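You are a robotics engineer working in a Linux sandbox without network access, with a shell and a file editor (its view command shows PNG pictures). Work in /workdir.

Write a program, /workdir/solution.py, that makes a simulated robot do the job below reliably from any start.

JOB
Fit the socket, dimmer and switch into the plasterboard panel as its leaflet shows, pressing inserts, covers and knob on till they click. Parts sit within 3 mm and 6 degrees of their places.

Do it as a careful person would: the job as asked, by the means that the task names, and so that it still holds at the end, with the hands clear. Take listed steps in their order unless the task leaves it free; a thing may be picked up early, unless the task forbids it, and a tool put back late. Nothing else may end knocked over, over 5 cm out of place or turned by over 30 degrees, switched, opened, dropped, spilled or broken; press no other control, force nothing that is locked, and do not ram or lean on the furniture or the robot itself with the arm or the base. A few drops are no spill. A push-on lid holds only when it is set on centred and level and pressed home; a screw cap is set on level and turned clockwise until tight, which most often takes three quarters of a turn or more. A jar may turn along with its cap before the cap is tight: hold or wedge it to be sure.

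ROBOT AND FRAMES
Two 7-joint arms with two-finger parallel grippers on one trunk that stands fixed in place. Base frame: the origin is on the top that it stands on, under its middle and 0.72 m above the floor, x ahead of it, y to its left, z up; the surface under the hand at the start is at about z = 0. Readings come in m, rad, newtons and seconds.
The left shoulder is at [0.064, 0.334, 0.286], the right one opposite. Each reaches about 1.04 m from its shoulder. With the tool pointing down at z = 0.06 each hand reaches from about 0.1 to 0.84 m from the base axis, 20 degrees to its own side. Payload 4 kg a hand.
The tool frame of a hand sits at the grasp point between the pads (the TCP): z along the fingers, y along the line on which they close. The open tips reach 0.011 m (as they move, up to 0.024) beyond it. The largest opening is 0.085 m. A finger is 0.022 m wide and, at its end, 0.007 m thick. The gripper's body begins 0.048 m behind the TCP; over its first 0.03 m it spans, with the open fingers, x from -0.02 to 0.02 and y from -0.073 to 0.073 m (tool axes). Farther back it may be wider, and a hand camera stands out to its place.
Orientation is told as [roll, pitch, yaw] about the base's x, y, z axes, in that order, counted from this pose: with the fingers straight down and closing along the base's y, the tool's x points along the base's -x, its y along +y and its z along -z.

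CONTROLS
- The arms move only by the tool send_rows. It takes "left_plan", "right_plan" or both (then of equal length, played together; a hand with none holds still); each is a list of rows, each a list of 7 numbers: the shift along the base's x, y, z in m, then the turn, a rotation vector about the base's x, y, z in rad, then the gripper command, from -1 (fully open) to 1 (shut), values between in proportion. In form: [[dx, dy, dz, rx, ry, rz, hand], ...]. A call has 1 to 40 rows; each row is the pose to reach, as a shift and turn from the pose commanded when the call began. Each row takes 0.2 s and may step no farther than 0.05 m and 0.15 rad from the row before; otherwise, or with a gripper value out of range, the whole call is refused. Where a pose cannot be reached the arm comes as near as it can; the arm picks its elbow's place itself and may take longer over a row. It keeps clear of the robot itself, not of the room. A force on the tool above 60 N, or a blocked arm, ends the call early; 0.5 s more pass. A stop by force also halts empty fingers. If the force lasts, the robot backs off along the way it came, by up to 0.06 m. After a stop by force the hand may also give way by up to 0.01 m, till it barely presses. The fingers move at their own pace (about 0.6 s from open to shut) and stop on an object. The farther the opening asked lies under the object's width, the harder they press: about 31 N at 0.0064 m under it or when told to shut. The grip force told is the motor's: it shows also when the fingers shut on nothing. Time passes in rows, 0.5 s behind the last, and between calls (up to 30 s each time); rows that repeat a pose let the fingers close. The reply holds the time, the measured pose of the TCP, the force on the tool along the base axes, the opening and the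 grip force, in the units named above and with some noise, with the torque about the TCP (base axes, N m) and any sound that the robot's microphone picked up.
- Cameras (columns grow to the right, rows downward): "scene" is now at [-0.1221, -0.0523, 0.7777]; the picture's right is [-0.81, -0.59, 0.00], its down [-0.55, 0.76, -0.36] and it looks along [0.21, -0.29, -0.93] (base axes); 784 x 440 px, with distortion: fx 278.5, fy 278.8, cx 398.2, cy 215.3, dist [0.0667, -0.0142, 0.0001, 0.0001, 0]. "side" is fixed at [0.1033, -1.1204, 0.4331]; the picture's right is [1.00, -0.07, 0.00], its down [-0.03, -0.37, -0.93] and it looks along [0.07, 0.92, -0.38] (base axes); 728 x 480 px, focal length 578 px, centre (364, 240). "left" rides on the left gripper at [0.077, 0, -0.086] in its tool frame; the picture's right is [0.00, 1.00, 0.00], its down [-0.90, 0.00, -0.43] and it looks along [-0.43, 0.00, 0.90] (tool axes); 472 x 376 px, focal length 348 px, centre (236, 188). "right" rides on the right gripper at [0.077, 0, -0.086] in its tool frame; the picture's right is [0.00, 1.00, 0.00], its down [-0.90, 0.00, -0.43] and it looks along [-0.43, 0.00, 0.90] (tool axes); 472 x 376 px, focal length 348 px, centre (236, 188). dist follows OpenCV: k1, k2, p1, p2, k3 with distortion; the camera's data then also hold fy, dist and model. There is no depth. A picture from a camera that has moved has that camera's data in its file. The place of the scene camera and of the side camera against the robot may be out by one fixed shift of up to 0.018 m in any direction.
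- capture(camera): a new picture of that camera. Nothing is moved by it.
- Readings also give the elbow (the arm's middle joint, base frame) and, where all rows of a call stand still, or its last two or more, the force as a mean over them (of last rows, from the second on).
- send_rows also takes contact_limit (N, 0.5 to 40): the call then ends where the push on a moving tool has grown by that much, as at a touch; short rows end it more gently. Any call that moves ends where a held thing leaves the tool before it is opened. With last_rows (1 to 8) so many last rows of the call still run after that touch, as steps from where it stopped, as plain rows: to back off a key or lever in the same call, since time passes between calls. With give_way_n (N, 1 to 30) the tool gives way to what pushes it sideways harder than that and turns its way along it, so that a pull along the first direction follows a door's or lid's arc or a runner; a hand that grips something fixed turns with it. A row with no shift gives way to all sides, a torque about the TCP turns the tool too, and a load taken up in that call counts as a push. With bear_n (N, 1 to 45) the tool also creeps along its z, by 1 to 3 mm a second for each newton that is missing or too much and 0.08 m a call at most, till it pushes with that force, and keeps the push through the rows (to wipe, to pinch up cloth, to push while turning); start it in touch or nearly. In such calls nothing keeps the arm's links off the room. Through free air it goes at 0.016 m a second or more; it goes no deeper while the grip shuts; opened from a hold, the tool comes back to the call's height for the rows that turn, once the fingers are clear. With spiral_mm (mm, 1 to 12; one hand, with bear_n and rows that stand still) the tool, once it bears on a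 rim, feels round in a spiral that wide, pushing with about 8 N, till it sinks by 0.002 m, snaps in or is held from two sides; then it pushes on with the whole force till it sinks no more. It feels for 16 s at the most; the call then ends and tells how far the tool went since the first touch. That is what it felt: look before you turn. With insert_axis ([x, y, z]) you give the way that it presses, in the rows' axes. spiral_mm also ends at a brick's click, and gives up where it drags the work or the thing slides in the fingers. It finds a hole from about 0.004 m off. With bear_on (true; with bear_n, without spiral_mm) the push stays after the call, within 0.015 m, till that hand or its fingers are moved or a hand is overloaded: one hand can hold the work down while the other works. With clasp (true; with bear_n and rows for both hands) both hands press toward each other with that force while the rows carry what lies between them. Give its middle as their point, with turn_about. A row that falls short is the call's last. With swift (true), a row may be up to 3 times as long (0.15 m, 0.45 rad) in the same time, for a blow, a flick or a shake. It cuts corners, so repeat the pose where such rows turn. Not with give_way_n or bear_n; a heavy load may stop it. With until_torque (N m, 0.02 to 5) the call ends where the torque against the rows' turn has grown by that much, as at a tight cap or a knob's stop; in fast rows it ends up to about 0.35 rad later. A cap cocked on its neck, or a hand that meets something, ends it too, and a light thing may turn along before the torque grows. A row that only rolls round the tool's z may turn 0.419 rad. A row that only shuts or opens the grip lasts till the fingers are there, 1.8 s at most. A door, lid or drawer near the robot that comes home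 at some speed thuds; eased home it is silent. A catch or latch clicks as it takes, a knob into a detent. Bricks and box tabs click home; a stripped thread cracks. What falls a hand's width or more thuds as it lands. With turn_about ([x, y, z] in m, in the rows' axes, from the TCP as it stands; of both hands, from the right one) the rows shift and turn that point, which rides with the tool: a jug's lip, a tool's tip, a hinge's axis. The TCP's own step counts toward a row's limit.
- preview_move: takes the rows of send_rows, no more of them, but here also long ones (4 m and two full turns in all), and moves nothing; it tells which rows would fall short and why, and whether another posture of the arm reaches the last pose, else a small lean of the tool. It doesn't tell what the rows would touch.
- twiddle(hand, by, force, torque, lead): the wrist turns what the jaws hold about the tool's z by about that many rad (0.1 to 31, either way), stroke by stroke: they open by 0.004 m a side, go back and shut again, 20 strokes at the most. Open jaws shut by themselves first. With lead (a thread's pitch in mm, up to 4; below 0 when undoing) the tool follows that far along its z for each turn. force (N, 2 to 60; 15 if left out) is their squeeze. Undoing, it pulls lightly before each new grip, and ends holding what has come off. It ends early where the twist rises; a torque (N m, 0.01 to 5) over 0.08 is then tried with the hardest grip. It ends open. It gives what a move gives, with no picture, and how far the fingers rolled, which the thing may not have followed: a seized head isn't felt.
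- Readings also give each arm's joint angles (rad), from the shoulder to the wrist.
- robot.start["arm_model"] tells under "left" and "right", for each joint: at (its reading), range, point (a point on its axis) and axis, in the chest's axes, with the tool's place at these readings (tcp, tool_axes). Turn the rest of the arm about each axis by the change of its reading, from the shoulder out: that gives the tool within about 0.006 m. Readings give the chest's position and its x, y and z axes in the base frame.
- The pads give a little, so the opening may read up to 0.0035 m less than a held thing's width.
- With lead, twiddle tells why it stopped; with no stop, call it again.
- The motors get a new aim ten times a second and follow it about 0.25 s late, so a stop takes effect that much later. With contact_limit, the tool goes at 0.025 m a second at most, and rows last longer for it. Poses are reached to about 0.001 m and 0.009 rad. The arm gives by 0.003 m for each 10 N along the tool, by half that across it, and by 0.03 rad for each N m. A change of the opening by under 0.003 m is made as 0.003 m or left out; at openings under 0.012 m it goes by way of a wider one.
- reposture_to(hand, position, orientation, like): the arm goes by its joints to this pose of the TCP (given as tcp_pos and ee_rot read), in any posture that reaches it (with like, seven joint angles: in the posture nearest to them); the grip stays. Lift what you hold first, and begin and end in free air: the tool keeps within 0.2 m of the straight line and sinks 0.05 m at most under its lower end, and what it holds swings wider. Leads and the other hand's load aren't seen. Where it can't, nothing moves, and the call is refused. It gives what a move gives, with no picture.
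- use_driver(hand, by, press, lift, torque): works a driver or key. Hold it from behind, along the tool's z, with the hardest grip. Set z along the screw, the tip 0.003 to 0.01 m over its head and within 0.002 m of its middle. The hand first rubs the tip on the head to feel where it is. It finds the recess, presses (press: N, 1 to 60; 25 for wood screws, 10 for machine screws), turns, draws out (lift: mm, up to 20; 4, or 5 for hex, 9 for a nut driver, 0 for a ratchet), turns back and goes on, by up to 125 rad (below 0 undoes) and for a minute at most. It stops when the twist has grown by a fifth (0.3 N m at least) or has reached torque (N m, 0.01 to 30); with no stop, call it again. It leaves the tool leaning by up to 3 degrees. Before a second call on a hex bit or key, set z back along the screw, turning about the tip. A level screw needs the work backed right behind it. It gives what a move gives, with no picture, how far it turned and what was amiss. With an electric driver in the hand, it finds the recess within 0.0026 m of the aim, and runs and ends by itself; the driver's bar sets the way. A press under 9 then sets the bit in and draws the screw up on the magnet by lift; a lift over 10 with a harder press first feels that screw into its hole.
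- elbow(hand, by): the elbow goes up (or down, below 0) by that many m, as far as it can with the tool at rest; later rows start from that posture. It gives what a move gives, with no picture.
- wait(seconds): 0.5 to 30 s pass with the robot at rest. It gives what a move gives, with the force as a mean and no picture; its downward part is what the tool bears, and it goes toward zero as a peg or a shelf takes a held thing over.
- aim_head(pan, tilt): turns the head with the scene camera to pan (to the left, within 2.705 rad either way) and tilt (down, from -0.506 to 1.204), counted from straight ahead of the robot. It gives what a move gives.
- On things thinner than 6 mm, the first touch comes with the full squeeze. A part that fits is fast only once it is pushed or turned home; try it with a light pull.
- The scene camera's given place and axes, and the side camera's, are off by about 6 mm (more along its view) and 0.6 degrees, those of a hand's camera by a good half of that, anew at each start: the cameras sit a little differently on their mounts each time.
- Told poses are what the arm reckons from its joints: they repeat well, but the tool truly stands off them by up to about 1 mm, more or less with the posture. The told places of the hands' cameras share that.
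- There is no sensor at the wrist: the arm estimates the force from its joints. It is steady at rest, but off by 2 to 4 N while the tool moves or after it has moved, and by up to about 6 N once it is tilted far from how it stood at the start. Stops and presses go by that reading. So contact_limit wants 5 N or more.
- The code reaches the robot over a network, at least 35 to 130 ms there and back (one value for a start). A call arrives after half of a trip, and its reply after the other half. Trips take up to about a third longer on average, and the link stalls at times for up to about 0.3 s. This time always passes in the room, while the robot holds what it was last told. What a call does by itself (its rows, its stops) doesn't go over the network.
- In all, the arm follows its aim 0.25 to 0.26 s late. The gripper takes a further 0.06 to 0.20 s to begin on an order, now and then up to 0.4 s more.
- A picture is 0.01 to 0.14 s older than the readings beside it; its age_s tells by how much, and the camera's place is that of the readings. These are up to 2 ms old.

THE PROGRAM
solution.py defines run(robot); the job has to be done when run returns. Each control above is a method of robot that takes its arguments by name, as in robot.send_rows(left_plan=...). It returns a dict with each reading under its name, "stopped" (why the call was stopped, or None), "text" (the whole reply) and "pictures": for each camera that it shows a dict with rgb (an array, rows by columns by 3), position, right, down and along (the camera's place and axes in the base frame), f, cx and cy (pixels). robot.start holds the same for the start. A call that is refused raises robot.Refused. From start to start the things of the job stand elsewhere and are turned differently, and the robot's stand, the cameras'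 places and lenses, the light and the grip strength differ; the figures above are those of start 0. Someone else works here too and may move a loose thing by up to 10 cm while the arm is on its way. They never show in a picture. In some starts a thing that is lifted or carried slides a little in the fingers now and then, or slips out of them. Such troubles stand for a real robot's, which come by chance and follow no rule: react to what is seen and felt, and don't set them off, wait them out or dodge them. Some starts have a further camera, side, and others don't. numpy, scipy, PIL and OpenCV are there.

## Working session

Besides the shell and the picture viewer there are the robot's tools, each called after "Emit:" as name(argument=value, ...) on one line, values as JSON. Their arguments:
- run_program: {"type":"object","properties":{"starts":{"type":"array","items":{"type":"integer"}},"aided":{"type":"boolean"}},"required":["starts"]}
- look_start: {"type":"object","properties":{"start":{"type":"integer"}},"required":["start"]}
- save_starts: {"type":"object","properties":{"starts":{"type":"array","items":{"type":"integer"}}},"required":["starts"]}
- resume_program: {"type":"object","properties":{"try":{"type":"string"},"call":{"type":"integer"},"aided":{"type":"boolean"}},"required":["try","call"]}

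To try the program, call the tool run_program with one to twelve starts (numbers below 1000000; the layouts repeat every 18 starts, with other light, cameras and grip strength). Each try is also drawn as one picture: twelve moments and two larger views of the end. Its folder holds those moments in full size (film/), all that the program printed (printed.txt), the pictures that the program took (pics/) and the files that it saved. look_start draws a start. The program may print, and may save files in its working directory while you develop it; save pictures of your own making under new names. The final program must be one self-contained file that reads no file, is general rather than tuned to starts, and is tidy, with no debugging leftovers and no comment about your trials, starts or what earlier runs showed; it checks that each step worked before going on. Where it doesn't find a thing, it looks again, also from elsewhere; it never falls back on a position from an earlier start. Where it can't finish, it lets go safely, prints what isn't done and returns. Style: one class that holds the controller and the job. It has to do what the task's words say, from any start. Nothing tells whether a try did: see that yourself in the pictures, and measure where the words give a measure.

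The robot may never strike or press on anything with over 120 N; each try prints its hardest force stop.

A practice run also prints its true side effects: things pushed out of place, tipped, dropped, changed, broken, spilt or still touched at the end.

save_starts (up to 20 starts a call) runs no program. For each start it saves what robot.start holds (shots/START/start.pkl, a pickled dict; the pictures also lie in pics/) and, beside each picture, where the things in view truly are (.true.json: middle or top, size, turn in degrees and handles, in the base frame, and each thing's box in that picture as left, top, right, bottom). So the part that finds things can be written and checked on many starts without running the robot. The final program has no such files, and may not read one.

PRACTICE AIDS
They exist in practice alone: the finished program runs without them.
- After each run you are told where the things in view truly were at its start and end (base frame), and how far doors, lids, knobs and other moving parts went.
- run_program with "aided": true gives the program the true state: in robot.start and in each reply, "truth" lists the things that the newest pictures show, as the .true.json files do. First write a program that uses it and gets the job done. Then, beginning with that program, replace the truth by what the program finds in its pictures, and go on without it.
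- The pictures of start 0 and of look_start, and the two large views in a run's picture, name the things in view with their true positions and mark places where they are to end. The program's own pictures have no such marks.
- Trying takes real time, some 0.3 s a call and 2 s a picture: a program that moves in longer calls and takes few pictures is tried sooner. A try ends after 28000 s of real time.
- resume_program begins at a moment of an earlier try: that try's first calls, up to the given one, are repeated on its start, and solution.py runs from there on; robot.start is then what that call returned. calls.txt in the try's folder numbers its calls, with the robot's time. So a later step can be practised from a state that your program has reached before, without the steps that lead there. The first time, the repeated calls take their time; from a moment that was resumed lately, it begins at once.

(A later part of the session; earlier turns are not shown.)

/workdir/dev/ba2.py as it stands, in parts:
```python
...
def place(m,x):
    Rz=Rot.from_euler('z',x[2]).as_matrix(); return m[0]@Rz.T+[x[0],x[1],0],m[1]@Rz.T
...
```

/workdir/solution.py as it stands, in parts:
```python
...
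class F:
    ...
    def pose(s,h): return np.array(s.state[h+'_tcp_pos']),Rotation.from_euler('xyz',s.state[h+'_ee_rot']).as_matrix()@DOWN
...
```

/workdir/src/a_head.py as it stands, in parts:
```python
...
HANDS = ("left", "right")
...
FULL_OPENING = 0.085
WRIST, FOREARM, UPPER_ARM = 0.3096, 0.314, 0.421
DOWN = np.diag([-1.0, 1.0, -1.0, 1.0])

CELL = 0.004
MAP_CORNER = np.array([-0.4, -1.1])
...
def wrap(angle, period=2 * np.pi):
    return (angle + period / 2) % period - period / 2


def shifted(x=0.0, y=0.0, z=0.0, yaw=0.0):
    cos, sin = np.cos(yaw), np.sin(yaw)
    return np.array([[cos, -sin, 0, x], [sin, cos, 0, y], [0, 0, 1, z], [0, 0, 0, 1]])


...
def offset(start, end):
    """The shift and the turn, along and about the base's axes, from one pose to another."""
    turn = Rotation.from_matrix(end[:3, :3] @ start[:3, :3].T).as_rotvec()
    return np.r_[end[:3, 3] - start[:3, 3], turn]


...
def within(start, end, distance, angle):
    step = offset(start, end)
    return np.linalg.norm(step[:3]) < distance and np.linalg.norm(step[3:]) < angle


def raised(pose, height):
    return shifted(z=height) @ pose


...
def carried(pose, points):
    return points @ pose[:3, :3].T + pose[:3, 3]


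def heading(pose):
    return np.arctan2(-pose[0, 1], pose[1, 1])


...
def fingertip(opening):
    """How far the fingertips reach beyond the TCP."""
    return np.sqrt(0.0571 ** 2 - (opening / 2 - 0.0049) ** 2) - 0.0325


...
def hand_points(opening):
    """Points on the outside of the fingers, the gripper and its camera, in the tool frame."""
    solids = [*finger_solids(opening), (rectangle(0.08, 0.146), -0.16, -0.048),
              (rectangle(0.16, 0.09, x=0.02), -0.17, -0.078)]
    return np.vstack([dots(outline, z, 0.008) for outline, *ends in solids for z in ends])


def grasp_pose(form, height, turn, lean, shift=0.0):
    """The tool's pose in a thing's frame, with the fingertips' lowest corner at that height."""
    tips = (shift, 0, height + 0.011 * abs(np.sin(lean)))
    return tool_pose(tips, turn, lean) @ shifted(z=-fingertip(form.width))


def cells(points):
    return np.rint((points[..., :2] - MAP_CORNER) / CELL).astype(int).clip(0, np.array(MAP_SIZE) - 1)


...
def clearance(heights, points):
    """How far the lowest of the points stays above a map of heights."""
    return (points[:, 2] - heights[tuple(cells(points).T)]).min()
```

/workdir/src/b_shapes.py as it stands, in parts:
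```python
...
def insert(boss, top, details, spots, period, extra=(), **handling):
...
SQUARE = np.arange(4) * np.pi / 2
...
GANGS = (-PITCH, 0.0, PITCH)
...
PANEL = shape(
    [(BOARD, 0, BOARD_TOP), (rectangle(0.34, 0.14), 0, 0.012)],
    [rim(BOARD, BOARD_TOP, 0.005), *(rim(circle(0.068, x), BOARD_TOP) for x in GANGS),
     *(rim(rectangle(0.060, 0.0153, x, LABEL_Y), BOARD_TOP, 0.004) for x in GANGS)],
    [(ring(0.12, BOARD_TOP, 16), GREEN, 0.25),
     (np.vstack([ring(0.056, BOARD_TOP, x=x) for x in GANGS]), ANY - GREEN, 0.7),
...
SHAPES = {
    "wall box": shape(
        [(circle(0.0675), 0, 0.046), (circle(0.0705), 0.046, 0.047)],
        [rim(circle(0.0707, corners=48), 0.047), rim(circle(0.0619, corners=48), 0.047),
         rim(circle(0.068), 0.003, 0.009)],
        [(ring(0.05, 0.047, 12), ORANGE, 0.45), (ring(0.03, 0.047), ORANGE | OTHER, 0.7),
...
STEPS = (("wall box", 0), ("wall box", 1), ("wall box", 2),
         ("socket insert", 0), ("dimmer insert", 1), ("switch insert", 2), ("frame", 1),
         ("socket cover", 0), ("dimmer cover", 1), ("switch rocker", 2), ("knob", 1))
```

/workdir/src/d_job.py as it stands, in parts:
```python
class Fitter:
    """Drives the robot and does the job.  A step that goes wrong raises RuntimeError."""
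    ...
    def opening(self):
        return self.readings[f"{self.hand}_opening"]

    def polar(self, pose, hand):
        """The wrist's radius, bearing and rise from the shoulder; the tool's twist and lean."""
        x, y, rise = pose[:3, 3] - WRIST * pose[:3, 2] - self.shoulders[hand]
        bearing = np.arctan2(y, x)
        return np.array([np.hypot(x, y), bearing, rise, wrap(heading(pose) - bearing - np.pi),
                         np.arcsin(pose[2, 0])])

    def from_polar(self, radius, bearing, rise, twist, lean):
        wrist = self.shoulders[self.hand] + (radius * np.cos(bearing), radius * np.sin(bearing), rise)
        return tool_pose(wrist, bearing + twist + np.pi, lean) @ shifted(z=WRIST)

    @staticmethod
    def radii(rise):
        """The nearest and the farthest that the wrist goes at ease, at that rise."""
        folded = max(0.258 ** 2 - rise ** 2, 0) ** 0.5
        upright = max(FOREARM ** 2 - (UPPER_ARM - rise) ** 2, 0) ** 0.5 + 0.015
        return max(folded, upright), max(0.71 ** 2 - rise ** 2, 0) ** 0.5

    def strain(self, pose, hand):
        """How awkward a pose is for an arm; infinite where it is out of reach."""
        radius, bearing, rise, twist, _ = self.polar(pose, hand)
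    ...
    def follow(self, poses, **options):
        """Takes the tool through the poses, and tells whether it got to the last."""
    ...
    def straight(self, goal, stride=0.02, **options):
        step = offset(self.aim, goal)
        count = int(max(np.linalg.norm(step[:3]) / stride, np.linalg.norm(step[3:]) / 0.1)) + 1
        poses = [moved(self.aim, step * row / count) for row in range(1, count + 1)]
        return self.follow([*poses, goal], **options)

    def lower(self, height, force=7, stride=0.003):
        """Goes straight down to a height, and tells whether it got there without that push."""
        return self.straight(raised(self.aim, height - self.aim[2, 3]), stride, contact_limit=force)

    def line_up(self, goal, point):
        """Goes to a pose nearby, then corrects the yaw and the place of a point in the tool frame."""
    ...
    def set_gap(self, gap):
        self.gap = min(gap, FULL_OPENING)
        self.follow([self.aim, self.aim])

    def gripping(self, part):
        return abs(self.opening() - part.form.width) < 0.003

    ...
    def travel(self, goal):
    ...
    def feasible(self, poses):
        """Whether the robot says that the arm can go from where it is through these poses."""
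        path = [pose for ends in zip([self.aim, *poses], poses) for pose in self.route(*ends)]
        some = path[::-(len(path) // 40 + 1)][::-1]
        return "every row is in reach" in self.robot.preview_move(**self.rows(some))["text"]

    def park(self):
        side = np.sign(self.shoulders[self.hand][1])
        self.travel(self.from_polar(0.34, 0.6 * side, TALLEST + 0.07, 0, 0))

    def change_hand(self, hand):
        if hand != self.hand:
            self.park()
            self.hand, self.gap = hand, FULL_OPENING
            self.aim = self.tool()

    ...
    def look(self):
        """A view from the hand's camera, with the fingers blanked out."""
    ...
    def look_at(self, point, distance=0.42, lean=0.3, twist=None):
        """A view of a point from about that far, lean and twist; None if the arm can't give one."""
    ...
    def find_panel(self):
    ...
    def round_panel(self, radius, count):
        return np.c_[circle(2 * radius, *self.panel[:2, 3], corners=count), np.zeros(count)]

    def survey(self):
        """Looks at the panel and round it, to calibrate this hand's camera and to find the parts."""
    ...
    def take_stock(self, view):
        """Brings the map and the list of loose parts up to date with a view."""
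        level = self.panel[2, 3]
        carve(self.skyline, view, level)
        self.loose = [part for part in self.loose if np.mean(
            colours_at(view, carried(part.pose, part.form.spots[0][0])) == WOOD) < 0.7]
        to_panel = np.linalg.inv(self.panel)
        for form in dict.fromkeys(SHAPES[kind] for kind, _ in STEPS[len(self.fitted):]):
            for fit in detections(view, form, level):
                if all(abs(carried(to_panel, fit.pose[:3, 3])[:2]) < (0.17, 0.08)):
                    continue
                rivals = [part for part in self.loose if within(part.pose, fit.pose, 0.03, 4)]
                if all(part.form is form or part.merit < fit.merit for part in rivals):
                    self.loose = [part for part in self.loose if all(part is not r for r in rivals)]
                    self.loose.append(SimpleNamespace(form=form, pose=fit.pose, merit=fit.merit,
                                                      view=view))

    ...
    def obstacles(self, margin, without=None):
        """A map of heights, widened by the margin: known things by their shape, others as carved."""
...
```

```bash
cd /workdir && for r in 010 011 012 013; do echo == $r; grep -n -i -E "snap|spiral|sunk|went" runs/${r}_start0/printed.txt | cut -c1-260 | head -8; done; tail -25 runs/013_start0/printed.txt | cut -c1-220
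```

```text
== 010
87:301.7 move right [ 0.2655 -0.2799  0.0981] err [0.8 0.3 7. ] [ 2. -8.  3.] F [-2.3, -0.1, 20.0] w 0.0204 1.2 ['heard: snap']
== 011
10:355.5 move right [ 0.2645 -0.3518  0.0979] err [ 0.8 -0.6 -9.7] [-2. -5.  2.] F [-3.1, -0.9, 15.6] w 0.0 21.1 ['heard: snap']
== 012
9:389.8 move right [ 0.264  -0.2098  0.0896] err [ 0.9 -0.3  0.1] [  0.   9. -16.] F [-1.7, 0.4, 0.0] w 0.0553 30.9 ['the right tool went since the first touch: [0.0013, -0.0005, 0.0001]', 'stopped in row 7 (right hand): it sank and bears again, or is held fro
30:the right tool went since the first touch: [0.0013, -0.0005, 0.0001]
43:401.1 move right [ 0.2634 -0.2047  0.0942] err [ 0.3  4.5 -2.7] [ 16.  -0. -11.] F [-5.8, 8.1, 20.3] w 0.0393 5.6 ['heard: snap']
44:snap
54:415.5 move right [ 0.2638 -0.2799  0.1135] err [ 0.3  0.3 -0.3] [ -4.   2. -11.] F [-7.9, -1.0, 44.1] w 0.0 20.6 ['heard: snap']
55:snap
== 013
5:327.7 move right [ 0.2646 -0.2801  0.1041] err [-0.1 -0.2 -1.2] [-0.  1.  0.] F [-3.5, 0.0, 19.0] w 0.0348 30.0 ['heard: snap']
7:snap
323.6 move right [ 0.265  -0.2799  0.1054] err [ 0.3  0.  -0.1] [0. 0. 0.] F [-2.9, 0.6, 9.7] w 0.0348 31.0 
[-0.28, -0.17, 0.1] [-2.85, 0.74, 8.87]
325.7 move right [ 0.2651 -0.2799  0.1053] err [ 0.4  0.  -0.1] [-0.  1.  0.] F [-3.7, 0.5, 15.7] w 0.0348 30.8 
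[-0.27, -0.15, 0.09] [-3.65, 0.55, 14.91]
327.7 move right [ 0.2646 -0.2801  0.1041] err [-0.1 -0.2 -1.2] [-0.  1.  0.] F [-3.5, 0.0, 19.0] w 0.0348 30.0 ['heard: snap']
[-0.22, -0.06, 0.06] [-3.68, 0.03, 18.27]
snap
[('dimmer knob', [0.26, -0.28, 0.082], -76.0, 0)]
```

```bash
cd /workdir && grep -E "move" runs/010_start0/printed.txt | tail -16 | cut -c1-170; echo; grep -E "move" runs/011_start0/printed.txt | head -12 | cut -c1-170;  echo; grep -E "move" runs/012_start0/printed.txt | head -22 | cut -c1-330
```

```text
319.1 move right [ 0.2645 -0.2798  0.123 ] err [-0.   0.4 -0.2] [ 2. -5.  3.] F [-1.7, 0.2, 0.8] w 0.0348 30.8 
321.4 move right [ 0.2647 -0.2798  0.1055] err [ 0.2  0.4 22.3] [ 1. -3.  3.] F [-2.0, 1.0, 1.2] w 0.0348 31.2 ["stopped in row 8 (right hand): the force on the tool chan
323.0 move right [ 0.2647 -0.2798  0.1055] err [0.2 0.4 0. ] [ 1. -3.  3.] F [-2.1, 1.0, 0.6] w 0.0432 0.0 
323.9 move right [ 0.2641 -0.2798  0.1454] err [-0.4  0.4 -0.1] [ 2. -6.  2.] F [-1.7, 0.2, -0.9] w 0.0435 0.0 
325.5 move right [ 0.264  -0.28    0.1343] err [-0.7  0.2 -0.1] [ 2. -3.  3.] F [-1.8, -0.1, 0.1] w 0.0 18.3 
327.7 move right [ 0.2652 -0.2798  0.116 ] err [ 0.5  0.4 11.6] [ 2. -5.  3.] F [-1.3, -0.4, 2.3] w 0.0 21.2 ["stopped in row 8 (right hand): the force on the tool change
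329.2 move right [ 0.2656 -0.2797  0.1155] err [0.9 0.5 1. ] [ 2. -5.  3.] F [-2.4, -0.3, 6.5] w 0.0 20.8 
330.6 move right [ 0.2657 -0.2797  0.115 ] err [1.  0.5 2. ] [ 1. -8.  3.] F [-1.3, -0.6, 7.0] w 0.0 21.1 
332.0 move right [ 0.2659 -0.2796  0.1147] err [1.2 0.6 3.2] [ 2. -8.  1.] F [-1.3, -1.0, 9.4] w 0.0 20.8 
333.5 move right [ 0.2659 -0.2796  0.1145] err [1.2 0.6 4.5] [  2. -10.   1.] F [-2.2, -1.5, 15.3] w 0.0 21.3 
334.9 move right [ 0.266  -0.2795  0.1145] err [1.3 0.7 6. ] [  2. -10.   1.] F [-2.5, -1.6, 18.3] w 0.0 20.8 
336.4 move right [ 0.266  -0.2796  0.1144] err [1.3 0.6 7.4] [  2. -12.   1.] F [-3.4, -1.7, 24.3] w 0.0 20.9 
337.8 move right [ 0.2659 -0.2797  0.1143] err [1.2 0.5 8.8] [  0. -12.   2.] F [-3.9, -2.2, 27.2] w 0.0 21.2 
339.2 move right [ 0.2659 -0.2798  0.1143] err [ 1.2  0.4 10.3] [  2. -12.   1.] F [-4.2, -1.8, 30.3] w 0.0 20.7 
340.4 move right [ 0.2639 -0.2795  0.1935] err [-0.8  0.7 -0.5] [ 1. -6.  3.] F [-1.3, 0.4, -0.8] w 0.0 17.5 
342.1 move right [ 0.2641 -0.2795  0.1934] err [-0.6  0.7 -0.6] [ 2. -3.  2.] F [-1.3, 0.3, -0.7] w 0.0852 0.1 

343.6 move right [ 0.2633 -0.2809  0.1445] err [-0.2 -0.7 -0.1] [-1. -3.  2.] F [-1.6, -0.4, 0.8] w 0.0 22.6 
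344.5 move right [ 0.2638 -0.2808  0.124 ] err [ 0.3 -0.6  0.4] [-1. -2.  2.] F [-2.3, 0.4, 1.3] w 0.0 22.9 
346.2 move right [ 0.2652 -0.281   0.1156] err [ 1.7 -0.8 12. ] [-1. -5. -0.] F [-1.6, -1.3, 3.9] w 0.0 21.3 ["stopped in row 6 (right hand): the force on the tool change
348.3 move right [ 0.2653 -0.2807  0.1141] err [ 1.8 -0.5 -1.5] [ -4. -12.   2.] F [-4.3, -2.5, 24.6] w 0.0 21.0 
350.3 move right [ 0.2652 -0.2807  0.1139] err [ 1.7 -0.5 -0.2] [ -3. -16.   2.] F [-6.1, -2.6, 36.9] w 0.0 21.0 
352.4 move right [ 0.265  -0.2807  0.1138] err [ 1.5 -0.5 -0.1] [ -4. -17.   2.] F [-7.0, -2.7, 43.0] w 0.0 21.1 
353.3 move right [ 0.264  -0.2798  0.1299] err [  0.5   0.4 -14.7] [-2. -7.  2.] F [-2.3, -0.1, -0.3] w 0.0 22.0 
354.6 move right [ 0.2637 -0.3521  0.1298] err [  0.   -0.9 -14.8] [-2. -3. -0.] F [-2.8, 1.3, -0.1] w 0.0 22.7 
355.5 move right [ 0.2645 -0.3518  0.0979] err [ 0.8 -0.6 -9.7] [-2. -5.  2.] F [-3.1, -0.9, 15.6] w 0.0 21.1 ['heard: snap']
356.5 move right [ 0.2645 -0.3517  0.0983] err [ 0.8 -0.5 10.7] [ -3. -10.   1.] F [-2.9, 0.0, 3.6] w 0.0 20.8 ["stopped in row 2 (right hand): the force on the tool chan
358.6 move right [ 0.2647 -0.3517  0.0979] err [ 1.  -0.5 -0.4] [-5. -2.  1.] F [-4.4, -2.7, 16.4] w 0.0 20.9 
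360.6 move right [ 0.2647 -0.3517  0.0978] err [ 1.  -0.5 -0.1] [-5. -4. -1.] F [-5.7, -2.7, 25.4] w 0.0 20.8 

375.5 move right [ 0.2641 -0.2095  0.1403] err [0.  0.5 0.1] [-2.  2.  1.] F [-1.2, 0.3, -0.6] w 0.068 0.1 
376.9 move right [ 0.2639 -0.2097  0.0966] err [-0.2  0.3  0.4] [-2.  2.  1.] F [-1.2, 0.2, -0.4] w 0.068 0.1 
378.7 move right [ 0.2638 -0.2098  0.0963] err [-0.3  0.2  0.1] [-2. -0.  1.] F [-1.2, 0.2, -0.4] w 0.0553 30.6 
379.7 move right [ 0.2642 -0.2093  0.0997] err [0.1 0.7 0.5] [-2. -0.  1.] F [-2.1, -0.5, -0.6] w 0.0553 30.6 
380.8 move right [ 0.2632 -0.2091  0.0995] err [0.1 0.4 0.3] [-2. -0.  1.] F [-2.7, -0.5, -0.2] w 0.0553 30.7 
382.4 move right [ 0.263  -0.2092  0.0895] err [-0.1  0.3  5.3] [ 0.  2. -0.] F [-2.0, -0.6, 1.3] w 0.0553 30.4 ["stopped in row 5 (right hand): the force on the tool changed by as much as was asked; the commanded pose now lies on the row's line, as far along as the tool got"]
389.8 move right [ 0.264  -0.2098  0.0896] err [ 0.9 -0.3  0.1] [  0.   9. -16.] F [-1.7, 0.4, 0.0] w 0.0553 30.9 ['the right tool went since the first touch: [0.0013, -0.0005, 0.0001]', 'stopped in row 7 (right hand): it sank and bears again, or is held from two sides; the commanded pose is now the measured one']
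391.4 move right [ 0.264  -0.2098  0.0896] err [0. 0. 0.] [  0.   9. -16.] F [-1.0, -0.1, -0.5] w 0.066 0.1 
392.4 move right [ 0.2645 -0.2098  0.1293] err [ 0.5  0.  -0.3] [  0.   9. -16.] F [-1.6, -1.1, 0.2] w 0.066 0.0 
393.5 move right [ 0.2638 -0.2099  0.1503] err [-0.2 -0.1  0.3] [  0.   9. -16.] F [-2.1, -0.4, -0.3] w 0.066 0.1 
394.7 move right [ 0.2625 -0.2091  0.1434] err [-0.6  0.1  0.6] [  0.  10. -16.] F [-1.7, -0.2, 0.8] w 0.0405 0.0 
395.5 move right [ 0.2628 -0.2091  0.1064] err [-0.3  0.1  0.6] [  0.  10. -16.] F [-1.9, -0.6, -0.3] w 0.0405 0.2 
397.0 move right [ 0.263  -0.2093  0.0984] err [-0.1 -0.1 12.6] [  0.   9. -16.] F [-2.2, -0.4, 0.7] w 0.0405 0.1 ["stopped in row 5 (right hand): the force on the tool changed by as much as was asked; the commanded pose now lies on the row's line, as far along as the tool got"]
399.1 move right [ 0.2637 -0.2091  0.0969] err [ 0.6  0.1 -1.5] [ -2.   5. -15.] F [-3.4, -0.3, 14.4] w 0.0411 2.1 
401.1 move right [ 0.2634 -0.2047  0.0942] err [ 0.3  4.5 -2.7] [ 16.  -0. -11.] F [-5.8, 8.1, 20.3] w 0.0393 5.6 ['heard: snap']
403.3 move right [ 0.2631 -0.2085  0.0887] err [-0.   0.7 -5.5] [  2.   5. -13.] F [-6.9, 1.8, 36.4] w 0.0444 8.9 
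404.4 move right [ 0.2622 -0.209   0.115 ] err [ -0.9   0.2 -13.7] [ -2.  10. -13.] F [-2.3, 2.4, -0.8] w 0.0399 0.4 ['stopped in row 3 (right hand): the held thing left the tool; the commanded pose is now the measured one']
405.5 move right [ 0.2632 -0.2094  0.1504] err [ 0.1 -0.2  0.4] [ -3.  10. -13.] F [-1.3, -0.4, -0.6] w 0.0405 0.1 
406.9 move right [ 0.2635 -0.2806  0.1448] err [-0.  -0.4  0.2] [ -2.  10. -13.] F [-1.7, 0.1, -0.3] w 0.0 22.9 
407.7 move right [ 0.2632 -0.2802  0.1234] err [-0.3  0.  -0.2] [ -4.  12. -13.] F [-2.4, 0.3, 0.0] w 0.0 23.4 
409.4 move right [ 0.2636 -0.2802  0.1154] err [ 0.1  0.  11.8] [ -3.  10. -11.] F [-1.6, 0.1, 3.2] w 0.0 21.1 ["stopped in row 6 (right hand): the force on the tool changed by as much as was asked; the commanded pose now lies on the row's line, as far along as the tool got"]
411.5 move right [ 0.2643 -0.2801  0.1139] err [ 0.8  0.1 -1.5] [ -2.   4. -12.] F [-4.1, 0.7, 25.3] w 0.0 20.6 
```

```bash
cd /workdir && python - <<'E'
s=open('src/d_job.py').read()
s=s.replace('''        for form in dict.fromkeys(SHAPES[kind] for kind, _ in STEPS[len(self.fitted):]):
            for fit''','''        for kind in dict(STEPS[len(self.fitted):]):
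            form = SHAPES[kind]
            for fit''')
s=s.replace('''                    self.loose = [part for part in self.loose if all(part is not r for r in rivals)]
''','''                    self.forget(*rivals)
''')
s=s.replace('''    @staticmethod
    def screens(parts):''','''    def forget(self, *parts):
        self.loose = [part for part in self.loose if all(part is not gone for gone in parts)]

    @staticmethod
    def screens(parts):''')
s+='''
    def find(self, form):
        """Looks about, first where a part was lost, till a loose one of that shape is known."""
        points = [self.panel[:3, 3], *self.round_panel(0.22, 7), *self.round_panel(0.42, 10)]
        if self.last_seen is not None:
            points.insert(0, self.last_seen[:3, 3] * (1, 1, 0))
        for hand in sorted(HANDS, key=lambda hand: hand != self.hand):
            for point in points:
                if any(part.form is form for part in self.loose):
                    return
                self.work_with(hand)
                view = self.look_at(point, 0.38)
                if view:
                    self.take_stock(view)
        raise RuntimeError("it was not found")

    def work_with(self, hand):
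        self.change_hand(hand)
        if hand not in self.mounts:
            self.survey()

    def measure(self, view, part):
        """Corrects the pose of a loose part from a view, and tells whether the view shows it."""
        spread = (0.002, 0.002, 0.0003, 0.002, 0.002, 0.03 if part.form.period else 1e-4)
        fit = fit_edges(view, part.form, part.pose, spread)
        if fit is None or fit.support < 0.78:
            return False
        part.pose, part.view = fit.pose, view
        return True

    def drift(self, view, guide, others):
        """The pose that takes the guide from where it is thought to be to where a view shows it."""
        fit = fit_edges(view, guide.form, guide.pose, (0.001, 0.001, 0.0004, 0.001, 0.001, 0.006),
                        screens=self.screens(others))
        if fit is None or fit.support < 0.5:
            raise RuntimeError("its place was not seen")
        return fit.pose @ np.linalg.inv(guide.pose)

    # Planning

    def effort(self, tool, hand, maps, points):
        """A cost for working at a pose: for the arm's reach and for things in the hand's way."""
        strain = self.strain(tool, hand) + self.strain(raised(tool, 0.065), hand)
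        if strain == np.inf:
            return strain
        tight, roomy = (max(-clearance(heights, carried(tool, points)), 0) for heights in maps)
        return strain + 3 * (tight > 0.001) + 20 * tight + 0.3 * (roomy > 0.001) + 4 * roomy

    def free_spots(self, part):
        """Poses on the bare bench, well within reach, where a part can be put down."""
        heights = self.obstacles(np.ptp(part.form.edges[:, 0]) / 2 + 0.03, without=part)
        points = np.vstack([self.round_panel(radius, 24) for radius in (0.16, 0.22, 0.28, 0.34)])
        spans = np.linalg.norm(points[:, :2] - self.shoulders[self.hand][:2], axis=1)
        points = points[(heights[tuple(cells(points).T)] == 0) & (abs(spans - 0.45) < 0.14)]
        return [shifted(x, y, self.panel[2, 3], heading(part.pose)) for x, y, _ in points[:10]]

    def plans(self, part, seat):
        """The ways to take a part to its seat or, at a price, to a free spot for a better grip."""
        form = part.form
        maps = [self.obstacles(margin, without=part) for margin in (0.004, 0.012)]
        opened, closed = (hand_points(min(form.width + play, FULL_OPENING)) for play in (0.018, 0.006))
        seats = [seat @ shifted(yaw=turn) for turn in form.fits]
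        spots = self.free_spots(part)
        standoff = max(form.floor + 0.003 - form.home - form.grip, 0)
        for hand, turn, lean, shift in itertools.product(HANDS, form.turns, LEANS, form.shifts):
            grasp = grasp_pose(form, form.grip, turn, lean, shift)
            tool = part.pose @ grasp
            cost = self.effort(tool, hand, maps, opened)
            if cost == np.inf:
                continue
            cost += 1.5 * abs(lean) + 10 * abs(shift) + 1.5 * (hand != self.hand)
            cost += 0.03 * np.linalg.norm(offset(self.aim, tool)[3:])
            cost += 2 * sum(within(tool, failed, 0.015, 0.3) for failed in self.failed_grasps)
            for goal in seats if abs(lean) < 0.36 else ():
                turning = abs(wrap(heading(goal) - heading(part.pose))) * (3 if form.period else 0.1)
                extra = self.effort(raised(goal @ grasp, standoff), hand, maps, closed) + turning
                yield SimpleNamespace(cost=cost + extra, hand=hand, part=part, grasp=grasp, goal=goal,
                                      final=True)
            for goal in spots:
                extra = self.effort(goal @ grasp, hand, maps, closed) + 3
                yield SimpleNamespace(cost=cost + extra, hand=hand, part=part, grasp=grasp, goal=goal,
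                                      final=False)

    def choose(self, form, seat):
        """The best plan for any loose part of that shape, with its hand made ready."""
        for _ in range(3):
            self.find(form)
            plans = [plan for part in self.loose if part.form is form
                     for plan in self.plans(part, seat) if plan.cost < np.inf]
            for plan in sorted(plans, key=lambda plan: plan.cost)[:30]:
                if plan.hand != self.hand:
                    self.work_with(plan.hand)
                    break
                if self.feasible([plan.part.pose @ plan.grasp, plan.goal @ plan.grasp]):
                    return plan
        raise RuntimeError("it is out of reach")

    # Handling

    def approach(self, form, seat):
        """Brings the open hand over a part, following it if it has moved; returns the plan."""
        view = None
        for _ in range(7):
            plan = self.choose(form, seat)
            hover = raised(plan.part.pose @ plan.grasp, form.height - form.grip + 0.05)
            if plan.part.view is view and within(self.aim, hover, 0.012, 0.2):
                return plan
            self.gap = FULL_OPENING
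            self.travel(hover)
            view = self.look()
            self.take_stock(view)
            if any(part is plan.part for part in self.loose) and not self.measure(view, plan.part):
                self.forget(plan.part)
                self.last_seen = plan.part.pose
        raise RuntimeError("it was not where it had been seen")

    def pick_up(self, plan):
        part, form = plan.part, plan.part.form
        tips = shifted(z=fingertip(form.width))
        self.gap = min(form.width + 0.018, FULL_OPENING)
        self.failed_grasps.append(part.pose @ plan.grasp)
        self.last_seen = part.pose
        for height in (form.height - form.grip + 0.003, 0.0):
            self.line_up(raised(part.pose @ plan.grasp, height), tips)
            if not self.measure(self.look(), part):
                self.forget(part)
                raise RuntimeError("it was not between the fingers")
        self.forget(part)
        self.set_gap(0.0)
        if not self.gripping(part):
            raise RuntimeError("the fingers did not close on it")
        self.failed_grasps.pop()
        self.held = SimpleNamespace(form=form, pose=np.linalg.inv(plan.grasp))
        if not self.straight(raised(self.aim, 0.03), 0.01):
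            raise RuntimeError("it could not be lifted")

    def measure_held(self, view):
        """Corrects the pose of the part in the fingers from a view."""
        tool, form = self.tool(), self.held.form
        axes = shifted(*carried(tool, np.array([0, 0, fingertip(form.width)])), heading(tool))
        for spread in ((0.0015, 0.0005, 0.001, 0.005, 0.02, 0.01), (0.006, 0.001, 0.006, 0.02, 0.15, 0.03)):
            fit = fit_edges(view, form, tool @ self.held.pose, spread, axes)
            if fit and fit.support > 0.75:
                self.held.pose = np.linalg.inv(tool) @ fit.pose
                return
        raise RuntimeError("it was not seen in the fingers")

    def sight(self, seat):
        """From over the seat, measures the held part and its place; returns the tool's goal."""
        form = self.held.form
        frames = [part for part in self.fitted if part.form is SHAPES["frame"] and form.regrip != form.grip]
        guide = frames[0] if frames else SimpleNamespace(form=PANEL, pose=self.panel)
        for _ in range(3):
            before = self.held.pose
            self.travel(raised(seat @ np.linalg.inv(before), form.entry + 0.018))
            view = self.look()
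            self.measure_held(view)
            if within(before, self.held.pose, 0.002, 0.04):
                break
        in_hand = SimpleNamespace(form=form, pose=self.tool() @ self.held.pose)
        return self.drift(view, guide, [*self.fitted, in_hand]) @ seat

    def lower_in(self, seat):
        """Lowers the held part into its seat as far as the fingers allow; tells if it went in."""
        form, goal = self.held.form, seat @ np.linalg.inv(self.held.pose)
        tips = carried(self.held.pose, np.zeros(3))
        lowest = carried(goal, hand_points(form.width))[:, 2].min()
        depth = goal[2, 3] + max(self.panel[2, 3] + form.floor + 0.001 - lowest, -0.001)
        inside = goal[2, 3] + form.mouth - min(0.003, 0.4 * form.mouth)
        self.line_up(raised(goal, form.mouth + 0.003), self.held.pose)
        self.lower(depth, stride=0.002)
        if self.aim[2, 3] > inside:
            self.follow([self.aim] * 5, bear_n=10, spiral_mm=4, insert_axis=[0, 0, -1])
            self.aim = self.tool()
            self.lower(depth, stride=0.002)
        return self.aim[2, 3] < inside

    def let_go(self):
        form, self.held = self.held.form, None
        self.set_gap(form.width + 0.007)

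    def regrip(self, seat):
        """Takes a part that rests in its seat higher up, so that the fingertips clear the floor."""
        held = self.held
        lowest = carried(self.tool(), hand_points(held.form.width))[:, 2].min()
        self.let_go()
        self.straight(raised(self.aim, seat[2, 3] + 0.0013 + held.form.regrip - lowest))
        self.set_gap(0.0)
        if not self.gripping(held):
            raise RuntimeError("the fingers did not close on it again")
        self.held = held

    def press_home(self):
        for force in (22, 30, 38):
            if "snap" not in self.sounds:
                self.lower(self.aim[2, 3] - 0.016, force, 0.0015)
        return "snap" in self.sounds

    def put_in(self, nominal):
        form = self.held.form
        self.sounds = ""
        for _ in range(3):
            seat = self.sight(nominal)
            if self.lower_in(seat):
                break
            self.straight(raised(self.aim, form.entry + 0.01 - form.mouth))
        else:
            raise RuntimeError("it did not go in")
        if form.clicks and form.regrip != form.grip and "snap" not in self.sounds:
            self.regrip(seat)
        clicked = not form.clicks or self.press_home()
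        self.let_go()
        self.straight(raised(self.aim, 0.045), 0.01)
        self.set_gap(FULL_OPENING)
        self.inspect(SimpleNamespace(form=form, pose=nominal), clicked)

    def inspect(self, part, clicked):
        """Counts a part as fitted if it clicked, where it should, and a view shows it in place."""
        view, form = self.look(), part.form
        drift = self.drift(view, SimpleNamespace(form=PANEL, pose=self.panel), [*self.fitted, part])
        board = (self.panel, PANEL.solids[0])
        fit = fit_edges(view, form, drift @ part.pose, (0.0015, 0.0015, 0.002, 0.02, 0.02, 0.02 if form.period else 1e-4),
                        screens=[board, *self.screens(self.fitted)])
        self.last_seen = part.pose
        if fit is None or fit.support < 0.6:
            raise RuntimeError("it was not seen in its place")
        if not clicked or not within(fit.pose, drift @ part.pose, 0.0028, 0.08):
            self.loose.append(SimpleNamespace(form=form, pose=fit.pose, merit=2, view=view))
            raise RuntimeError("it is not home")
        self.fitted.append(part)

    def put_down(self, spot):
        form, goal = self.held.form, spot @ np.linalg.inv(self.held.pose)
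        self.travel(raised(goal, 0.03))
        self.lower(goal[2, 3] - 0.003)
        self.let_go()
        self.straight(raised(self.aim, form.height + 0.02), 0.01)
        self.loose.append(SimpleNamespace(form=form, pose=spot, merit=2, view=None))

    def recover(self):
        """Frees the hand after a step has gone wrong, and puts down what it holds."""
        if not self.held:
            self.set_gap(self.opening() + 0.008 if self.opening() > 0.02 else self.gap)
        self.straight(raised(self.aim, max(0.16 - self.aim[2, 3], 0)), 0.01)
        if self.held:
            part = SimpleNamespace(form=self.held.form, pose=self.tool() @ self.held.pose)
            maps = [self.obstacles(margin) for margin in (0.004, 0.012)]
            grasp, points = np.linalg.inv(self.held.pose), hand_points(part.form.width + 0.006)
            spots = [spot @ shifted(yaw=turn) for spot in self.free_spots(part) for turn in SQUARE]
            if spots:
                self.put_down(min(spots, key=lambda spot: self.effort(spot @ grasp, self.hand, maps, points)))

    # The job

    def fit(self, kind, gang):
        form = SHAPES[kind]
        for _ in range(6):
            try:
                if self.held:
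                    self.recover()
                plan = self.approach(form, self.panel @ shifted(GANGS[gang], 0, form.home))
                self.pick_up(plan)
                if plan.final:
                    self.put_in(plan.goal)
                    return True
                self.put_down(plan.goal)
            except (RuntimeError, self.robot.Refused) as trouble:
                print(f"{kind}: {trouble}")
                self.recover()
        return False

    def work(self):
        self.change_hand(HANDS[1])
        self.park()
        self.find_panel()
        self.work_with(min(HANDS, key=lambda hand: np.linalg.norm(self.shoulders[hand] - self.panel[:3, 3])))
        for step in STEPS:
            if not self.fit(*step):
                break
        self.park()
        if len(self.fitted) < len(STEPS):
            print("Not fitted:", ", ".join(kind for kind, _ in STEPS[len(self.fitted):]))


def run(robot):
    Fitter(robot).work()
'''
open('src/d_job.py','w').write(s)
s=open('src/a_head.py').read()
s=s.replace('''DOWN = np.diag([-1.0, 1.0, -1.0, 1.0])
''','''DOWN = np.diag([-1.0, 1.0, -1.0, 1.0])
LEANS = (0.0, *(side * lean for lean in (0.07, 0.14, 0.21, 0.28, 0.35, 0.48, 0.6) for side in (-1, 1)))
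''')
open('src/a_head.py','w').write(s)
E
cat > dev/tail.py <<'E'


# ---- dev logging
import functools, time as _time, traceback, pickle
np.set_printoptions(precision=1, suppress=True, linewidth=220)
_log = open("log.txt", "w", buffering=1)
def L(*a): print(*a, file=_log)
def _mm(p): return np.round(p[:3, 3] * 1000, 1), round(np.degrees(heading(p)), 1)
def _d(a, b):
    o = offset(a, b); return f"{o[:3]*1000} {np.round(o[3:]*1000)}"
def _name(form): return next((k for k, v in SHAPES.items() if v is form), "panel")
def _wrap(name, after=None, before=None):
    orig = getattr(Fitter, name)
    @functools.wraps(orig)
    def f(s, *a, **k):
        pre = before(s, *a, **k) if before else None
        r = orig(s, *a, **k)
        if after: after(s, r, pre, *a, **k)
        return r
    setattr(Fitter, name, f)
_n = [0, 0]
def _call(s, r, pre, control, **k):
    _n[0] += 1
    if "camera" in k: _n[1] += 1
    opts = {x: y for x, y in k.items() if not x.endswith("_plan")}
    if r.get("stopped") or r.get("heard"):
        L(f"   #{_n[0]} t={r['time']:.0f}", opts, "z=%.1f" % (s.tool()[2, 3] * 1000), "F", r.get(s.hand + "_ft_force"), "w", s.opening(), str(r.get("stopped"))[:75], r.get("heard") or "")
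_wrap("call", _call)
def _follow(s, r, pre, poses, **k):
    if not r and not s.readings["stopped"]: L("   SHORT", _d(s.tool(), poses[-1]), np.round(s.polar(poses[-1], s.hand), 2).tolist(), s.readings[s.hand + "_joint angles"])
_wrap("follow", _follow)
_wrap("travel", lambda s, r, pre, g: L(f"  travel #{_n[0]}", _mm(g), np.round(s.polar(g, s.hand), 2).tolist(), "j", np.round(s.readings[s.hand + "_joint angles"], 1)))
_wrap("route", lambda s, r, pre, a, b: setattr(s, "_top", max(p[2, 3] for p in r)))
_wrap("feasible", lambda s, r, pre, p: r or L("  infeasible", [np.round(s.polar(q, s.hand), 2).tolist() for q in p]))
_wrap("calibrate", lambda s, r, pre, v: L("calibrated", s.hand, len(v), _mm(s.panel), _d(np.eye(4), s.mounts[s.hand])))
def _survey(s, r, pre):
    L("loose", [(_name(p.form), *np.round(p.pose[:2, 3] * 1000).tolist()) for p in s.loose])
    cv2.imwrite("map.png", np.uint8(np.clip(s.obstacles(0.0) / 0.28, 0, 1) ** 0.6 * 255)[::-1, ::-1])
_wrap("survey", _survey)
_wrap("choose", lambda s, r, pre, *a: L("  plan", r.hand, _name(r.part.form), _mm(r.part.pose), "cost %.2f" % r.cost, "turn %.0f lean %.2f" % (np.degrees(heading(r.grasp)), np.arcsin(r.grasp[2, 0])), "final" if r.final else ("RELAY", _mm(r.goal))))
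_wrap("fit", lambda s, r, pre, *a: L("==", a, r, "t=%.0f" % s.readings["time"], f"#{_n[0]}"), lambda s, *a: L("== start", a))
_wrap("measure", lambda s, r, pre, v, p: L("  measure", r, _d(pre, p.pose), "sup %.2f" % _last[0]), lambda s, v, p: p.pose)
_wrap("measure_held", lambda s, r, pre, v: L("  held", _d(s.tool() @ pre, s.tool() @ s.held.pose), "sup %.2f" % _last[0], "top %.2f" % s._top), lambda s, v: s.held.pose)
_wrap("drift", lambda s, r, pre, v, g, o: L("  drift", _name(g.form), _d(g.pose, r @ g.pose), "sup %.2f n %d" % tuple(_last[:2])))
_wrap("lower_in", lambda s, r, pre, seat: L("  lower_in", r, _d(seat, s.tool() @ s.held.pose)))
_wrap("press_home", lambda s, r, pre: L("  pressed", r, "sank %.1f" % ((pre - s.tool()[2, 3]) * 1000)), lambda s: s.tool()[2, 3])
_wrap("inspect", lambda s, r, pre, p, c: L("  inspect", _d(p.pose, _last[2]), "sup %.2f n %d" % tuple(_last[:2])))
_wrap("recover", None, lambda s: L("  RECOVER", f"#{_n[0]} pic {_n[1]}", "held" if s.held else "", "w", s.opening(), _mm(s.tool()), "sup %.2f" % _last[0], traceback.format_exc().strip().split("\n")[-1]))
_last = [0, 0, None]
_fit_edges = fit_edges
def fit_edges(*a, **k):
    r = _fit_edges(*a, **k)
    _last[:] = (r.support, len(r.points), r.pose) if r else (-1, 0, None)
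    return r
E
cat > dev/build.sh <<'E'
#!/bin/bash
cd /workdir
cat src/a_head.py src/b_shapes.py src/c_vision.py src/d_job.py > solution.py
[ "$1" = final ] || cat dev/tail.py >> solution.py
python -c "import ast;ast.parse(open('solution.py').read())" && wc -l solution.py
E
chmod +x dev/build.sh; dev/build.sh
```

```text
1147 solution.py
```

Emit:
run_program(starts=[0])

```text
start 0: the program ran to its end; ended at 895 s after 554 calls; force stops 0; side effects: none; picture: runs/016_start0/film.png
truly, at the start (base frame, m): wall box middle [0.18, -0.077, 0.024], turned -109.0 degrees; wall box middle [0.313, -0.076, 0.024], turned -74.0 degrees; wall box middle [0.496, -0.101, 0.024], turned -74.0 degrees; triple frame middle [0.42, -0.278, 0.006], turned -90.0 degrees; socket insert middle [0.442, -0.521, 0.02], turned -82.0 degrees; dimmer insert middle [0.194, -0.488, 0.028], turned -86.0 degrees; switch insert middle [0.336, -0.509, 0.02], turned -104.0 degrees; socket cover middle [0.272, 0.079, 0.007], turned -79.0 degrees; dimmer cover middle [0.109, -0.565, 0.007], turned -94.0 degrees; switch rocker middle [0.382, 0.022, 0.007], turned -106.0 degrees; dimmer knob middle [0.321, -0.637, 0.008], turned -76.0 degrees; worn stator middle [0.34, 0.155, 0.05], turned -90.0 degrees; panel leaflet middle [0.662, -0.22, 0.133], turned -91.0 degrees; wing nut middle [0.43, 0.17, 0.012], turned -120.0 degrees; new stator middle [0.24, 0.16, 0.05], turned -90.0 degrees
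truly, at the end (base frame, m): wall box middle [0.26, -0.209, 0.034], turned -92.0 degrees; wall box middle [0.26, -0.28, 0.034], turned -117.0 degrees; wall box middle [0.26, -0.352, 0.034], turned -4.0 degrees; triple frame middle [0.332, -0.533, 0.012], turned 146.0 degrees; socket insert middle [0.26, -0.209, 0.05], turned -89.0 degrees; dimmer insert middle [0.26, -0.28, 0.057], turned -90.0 degrees; switch insert middle [0.26, -0.351, 0.05], turned -90.0 degrees; socket cover middle [0.272, 0.079, 0.007], turned -79.0 degrees; dimmer cover middle [0.109, -0.565, 0.007], turned -94.0 degrees; switch rocker middle [0.382, 0.022, 0.007], turned -106.0 degrees; dimmer knob middle [0.321, -0.637, 0.008], turned -76.0 degrees; scrap tray middle [0.275, 0.545, 0.018], turned -90.0 degrees; outlet flange middle [0.405, 0.375, 0.027], turned -87.0 degrees; pump leaflet middle [0.649, 0.335, 0.133], turned -90.0 degrees; wing nut middle [0.43, 0.245, 0.012], turned -70.0 degrees
frame: its place was not seen
frame: it slipped out of the fingers
frame: it was not where it had been seen
frame: it was not where it had been seen
frame: it was not where it had been seen
frame: it was not where it had been seen
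Not fitted: frame, socket cover, dimmer cover, switch rocker, knob
```

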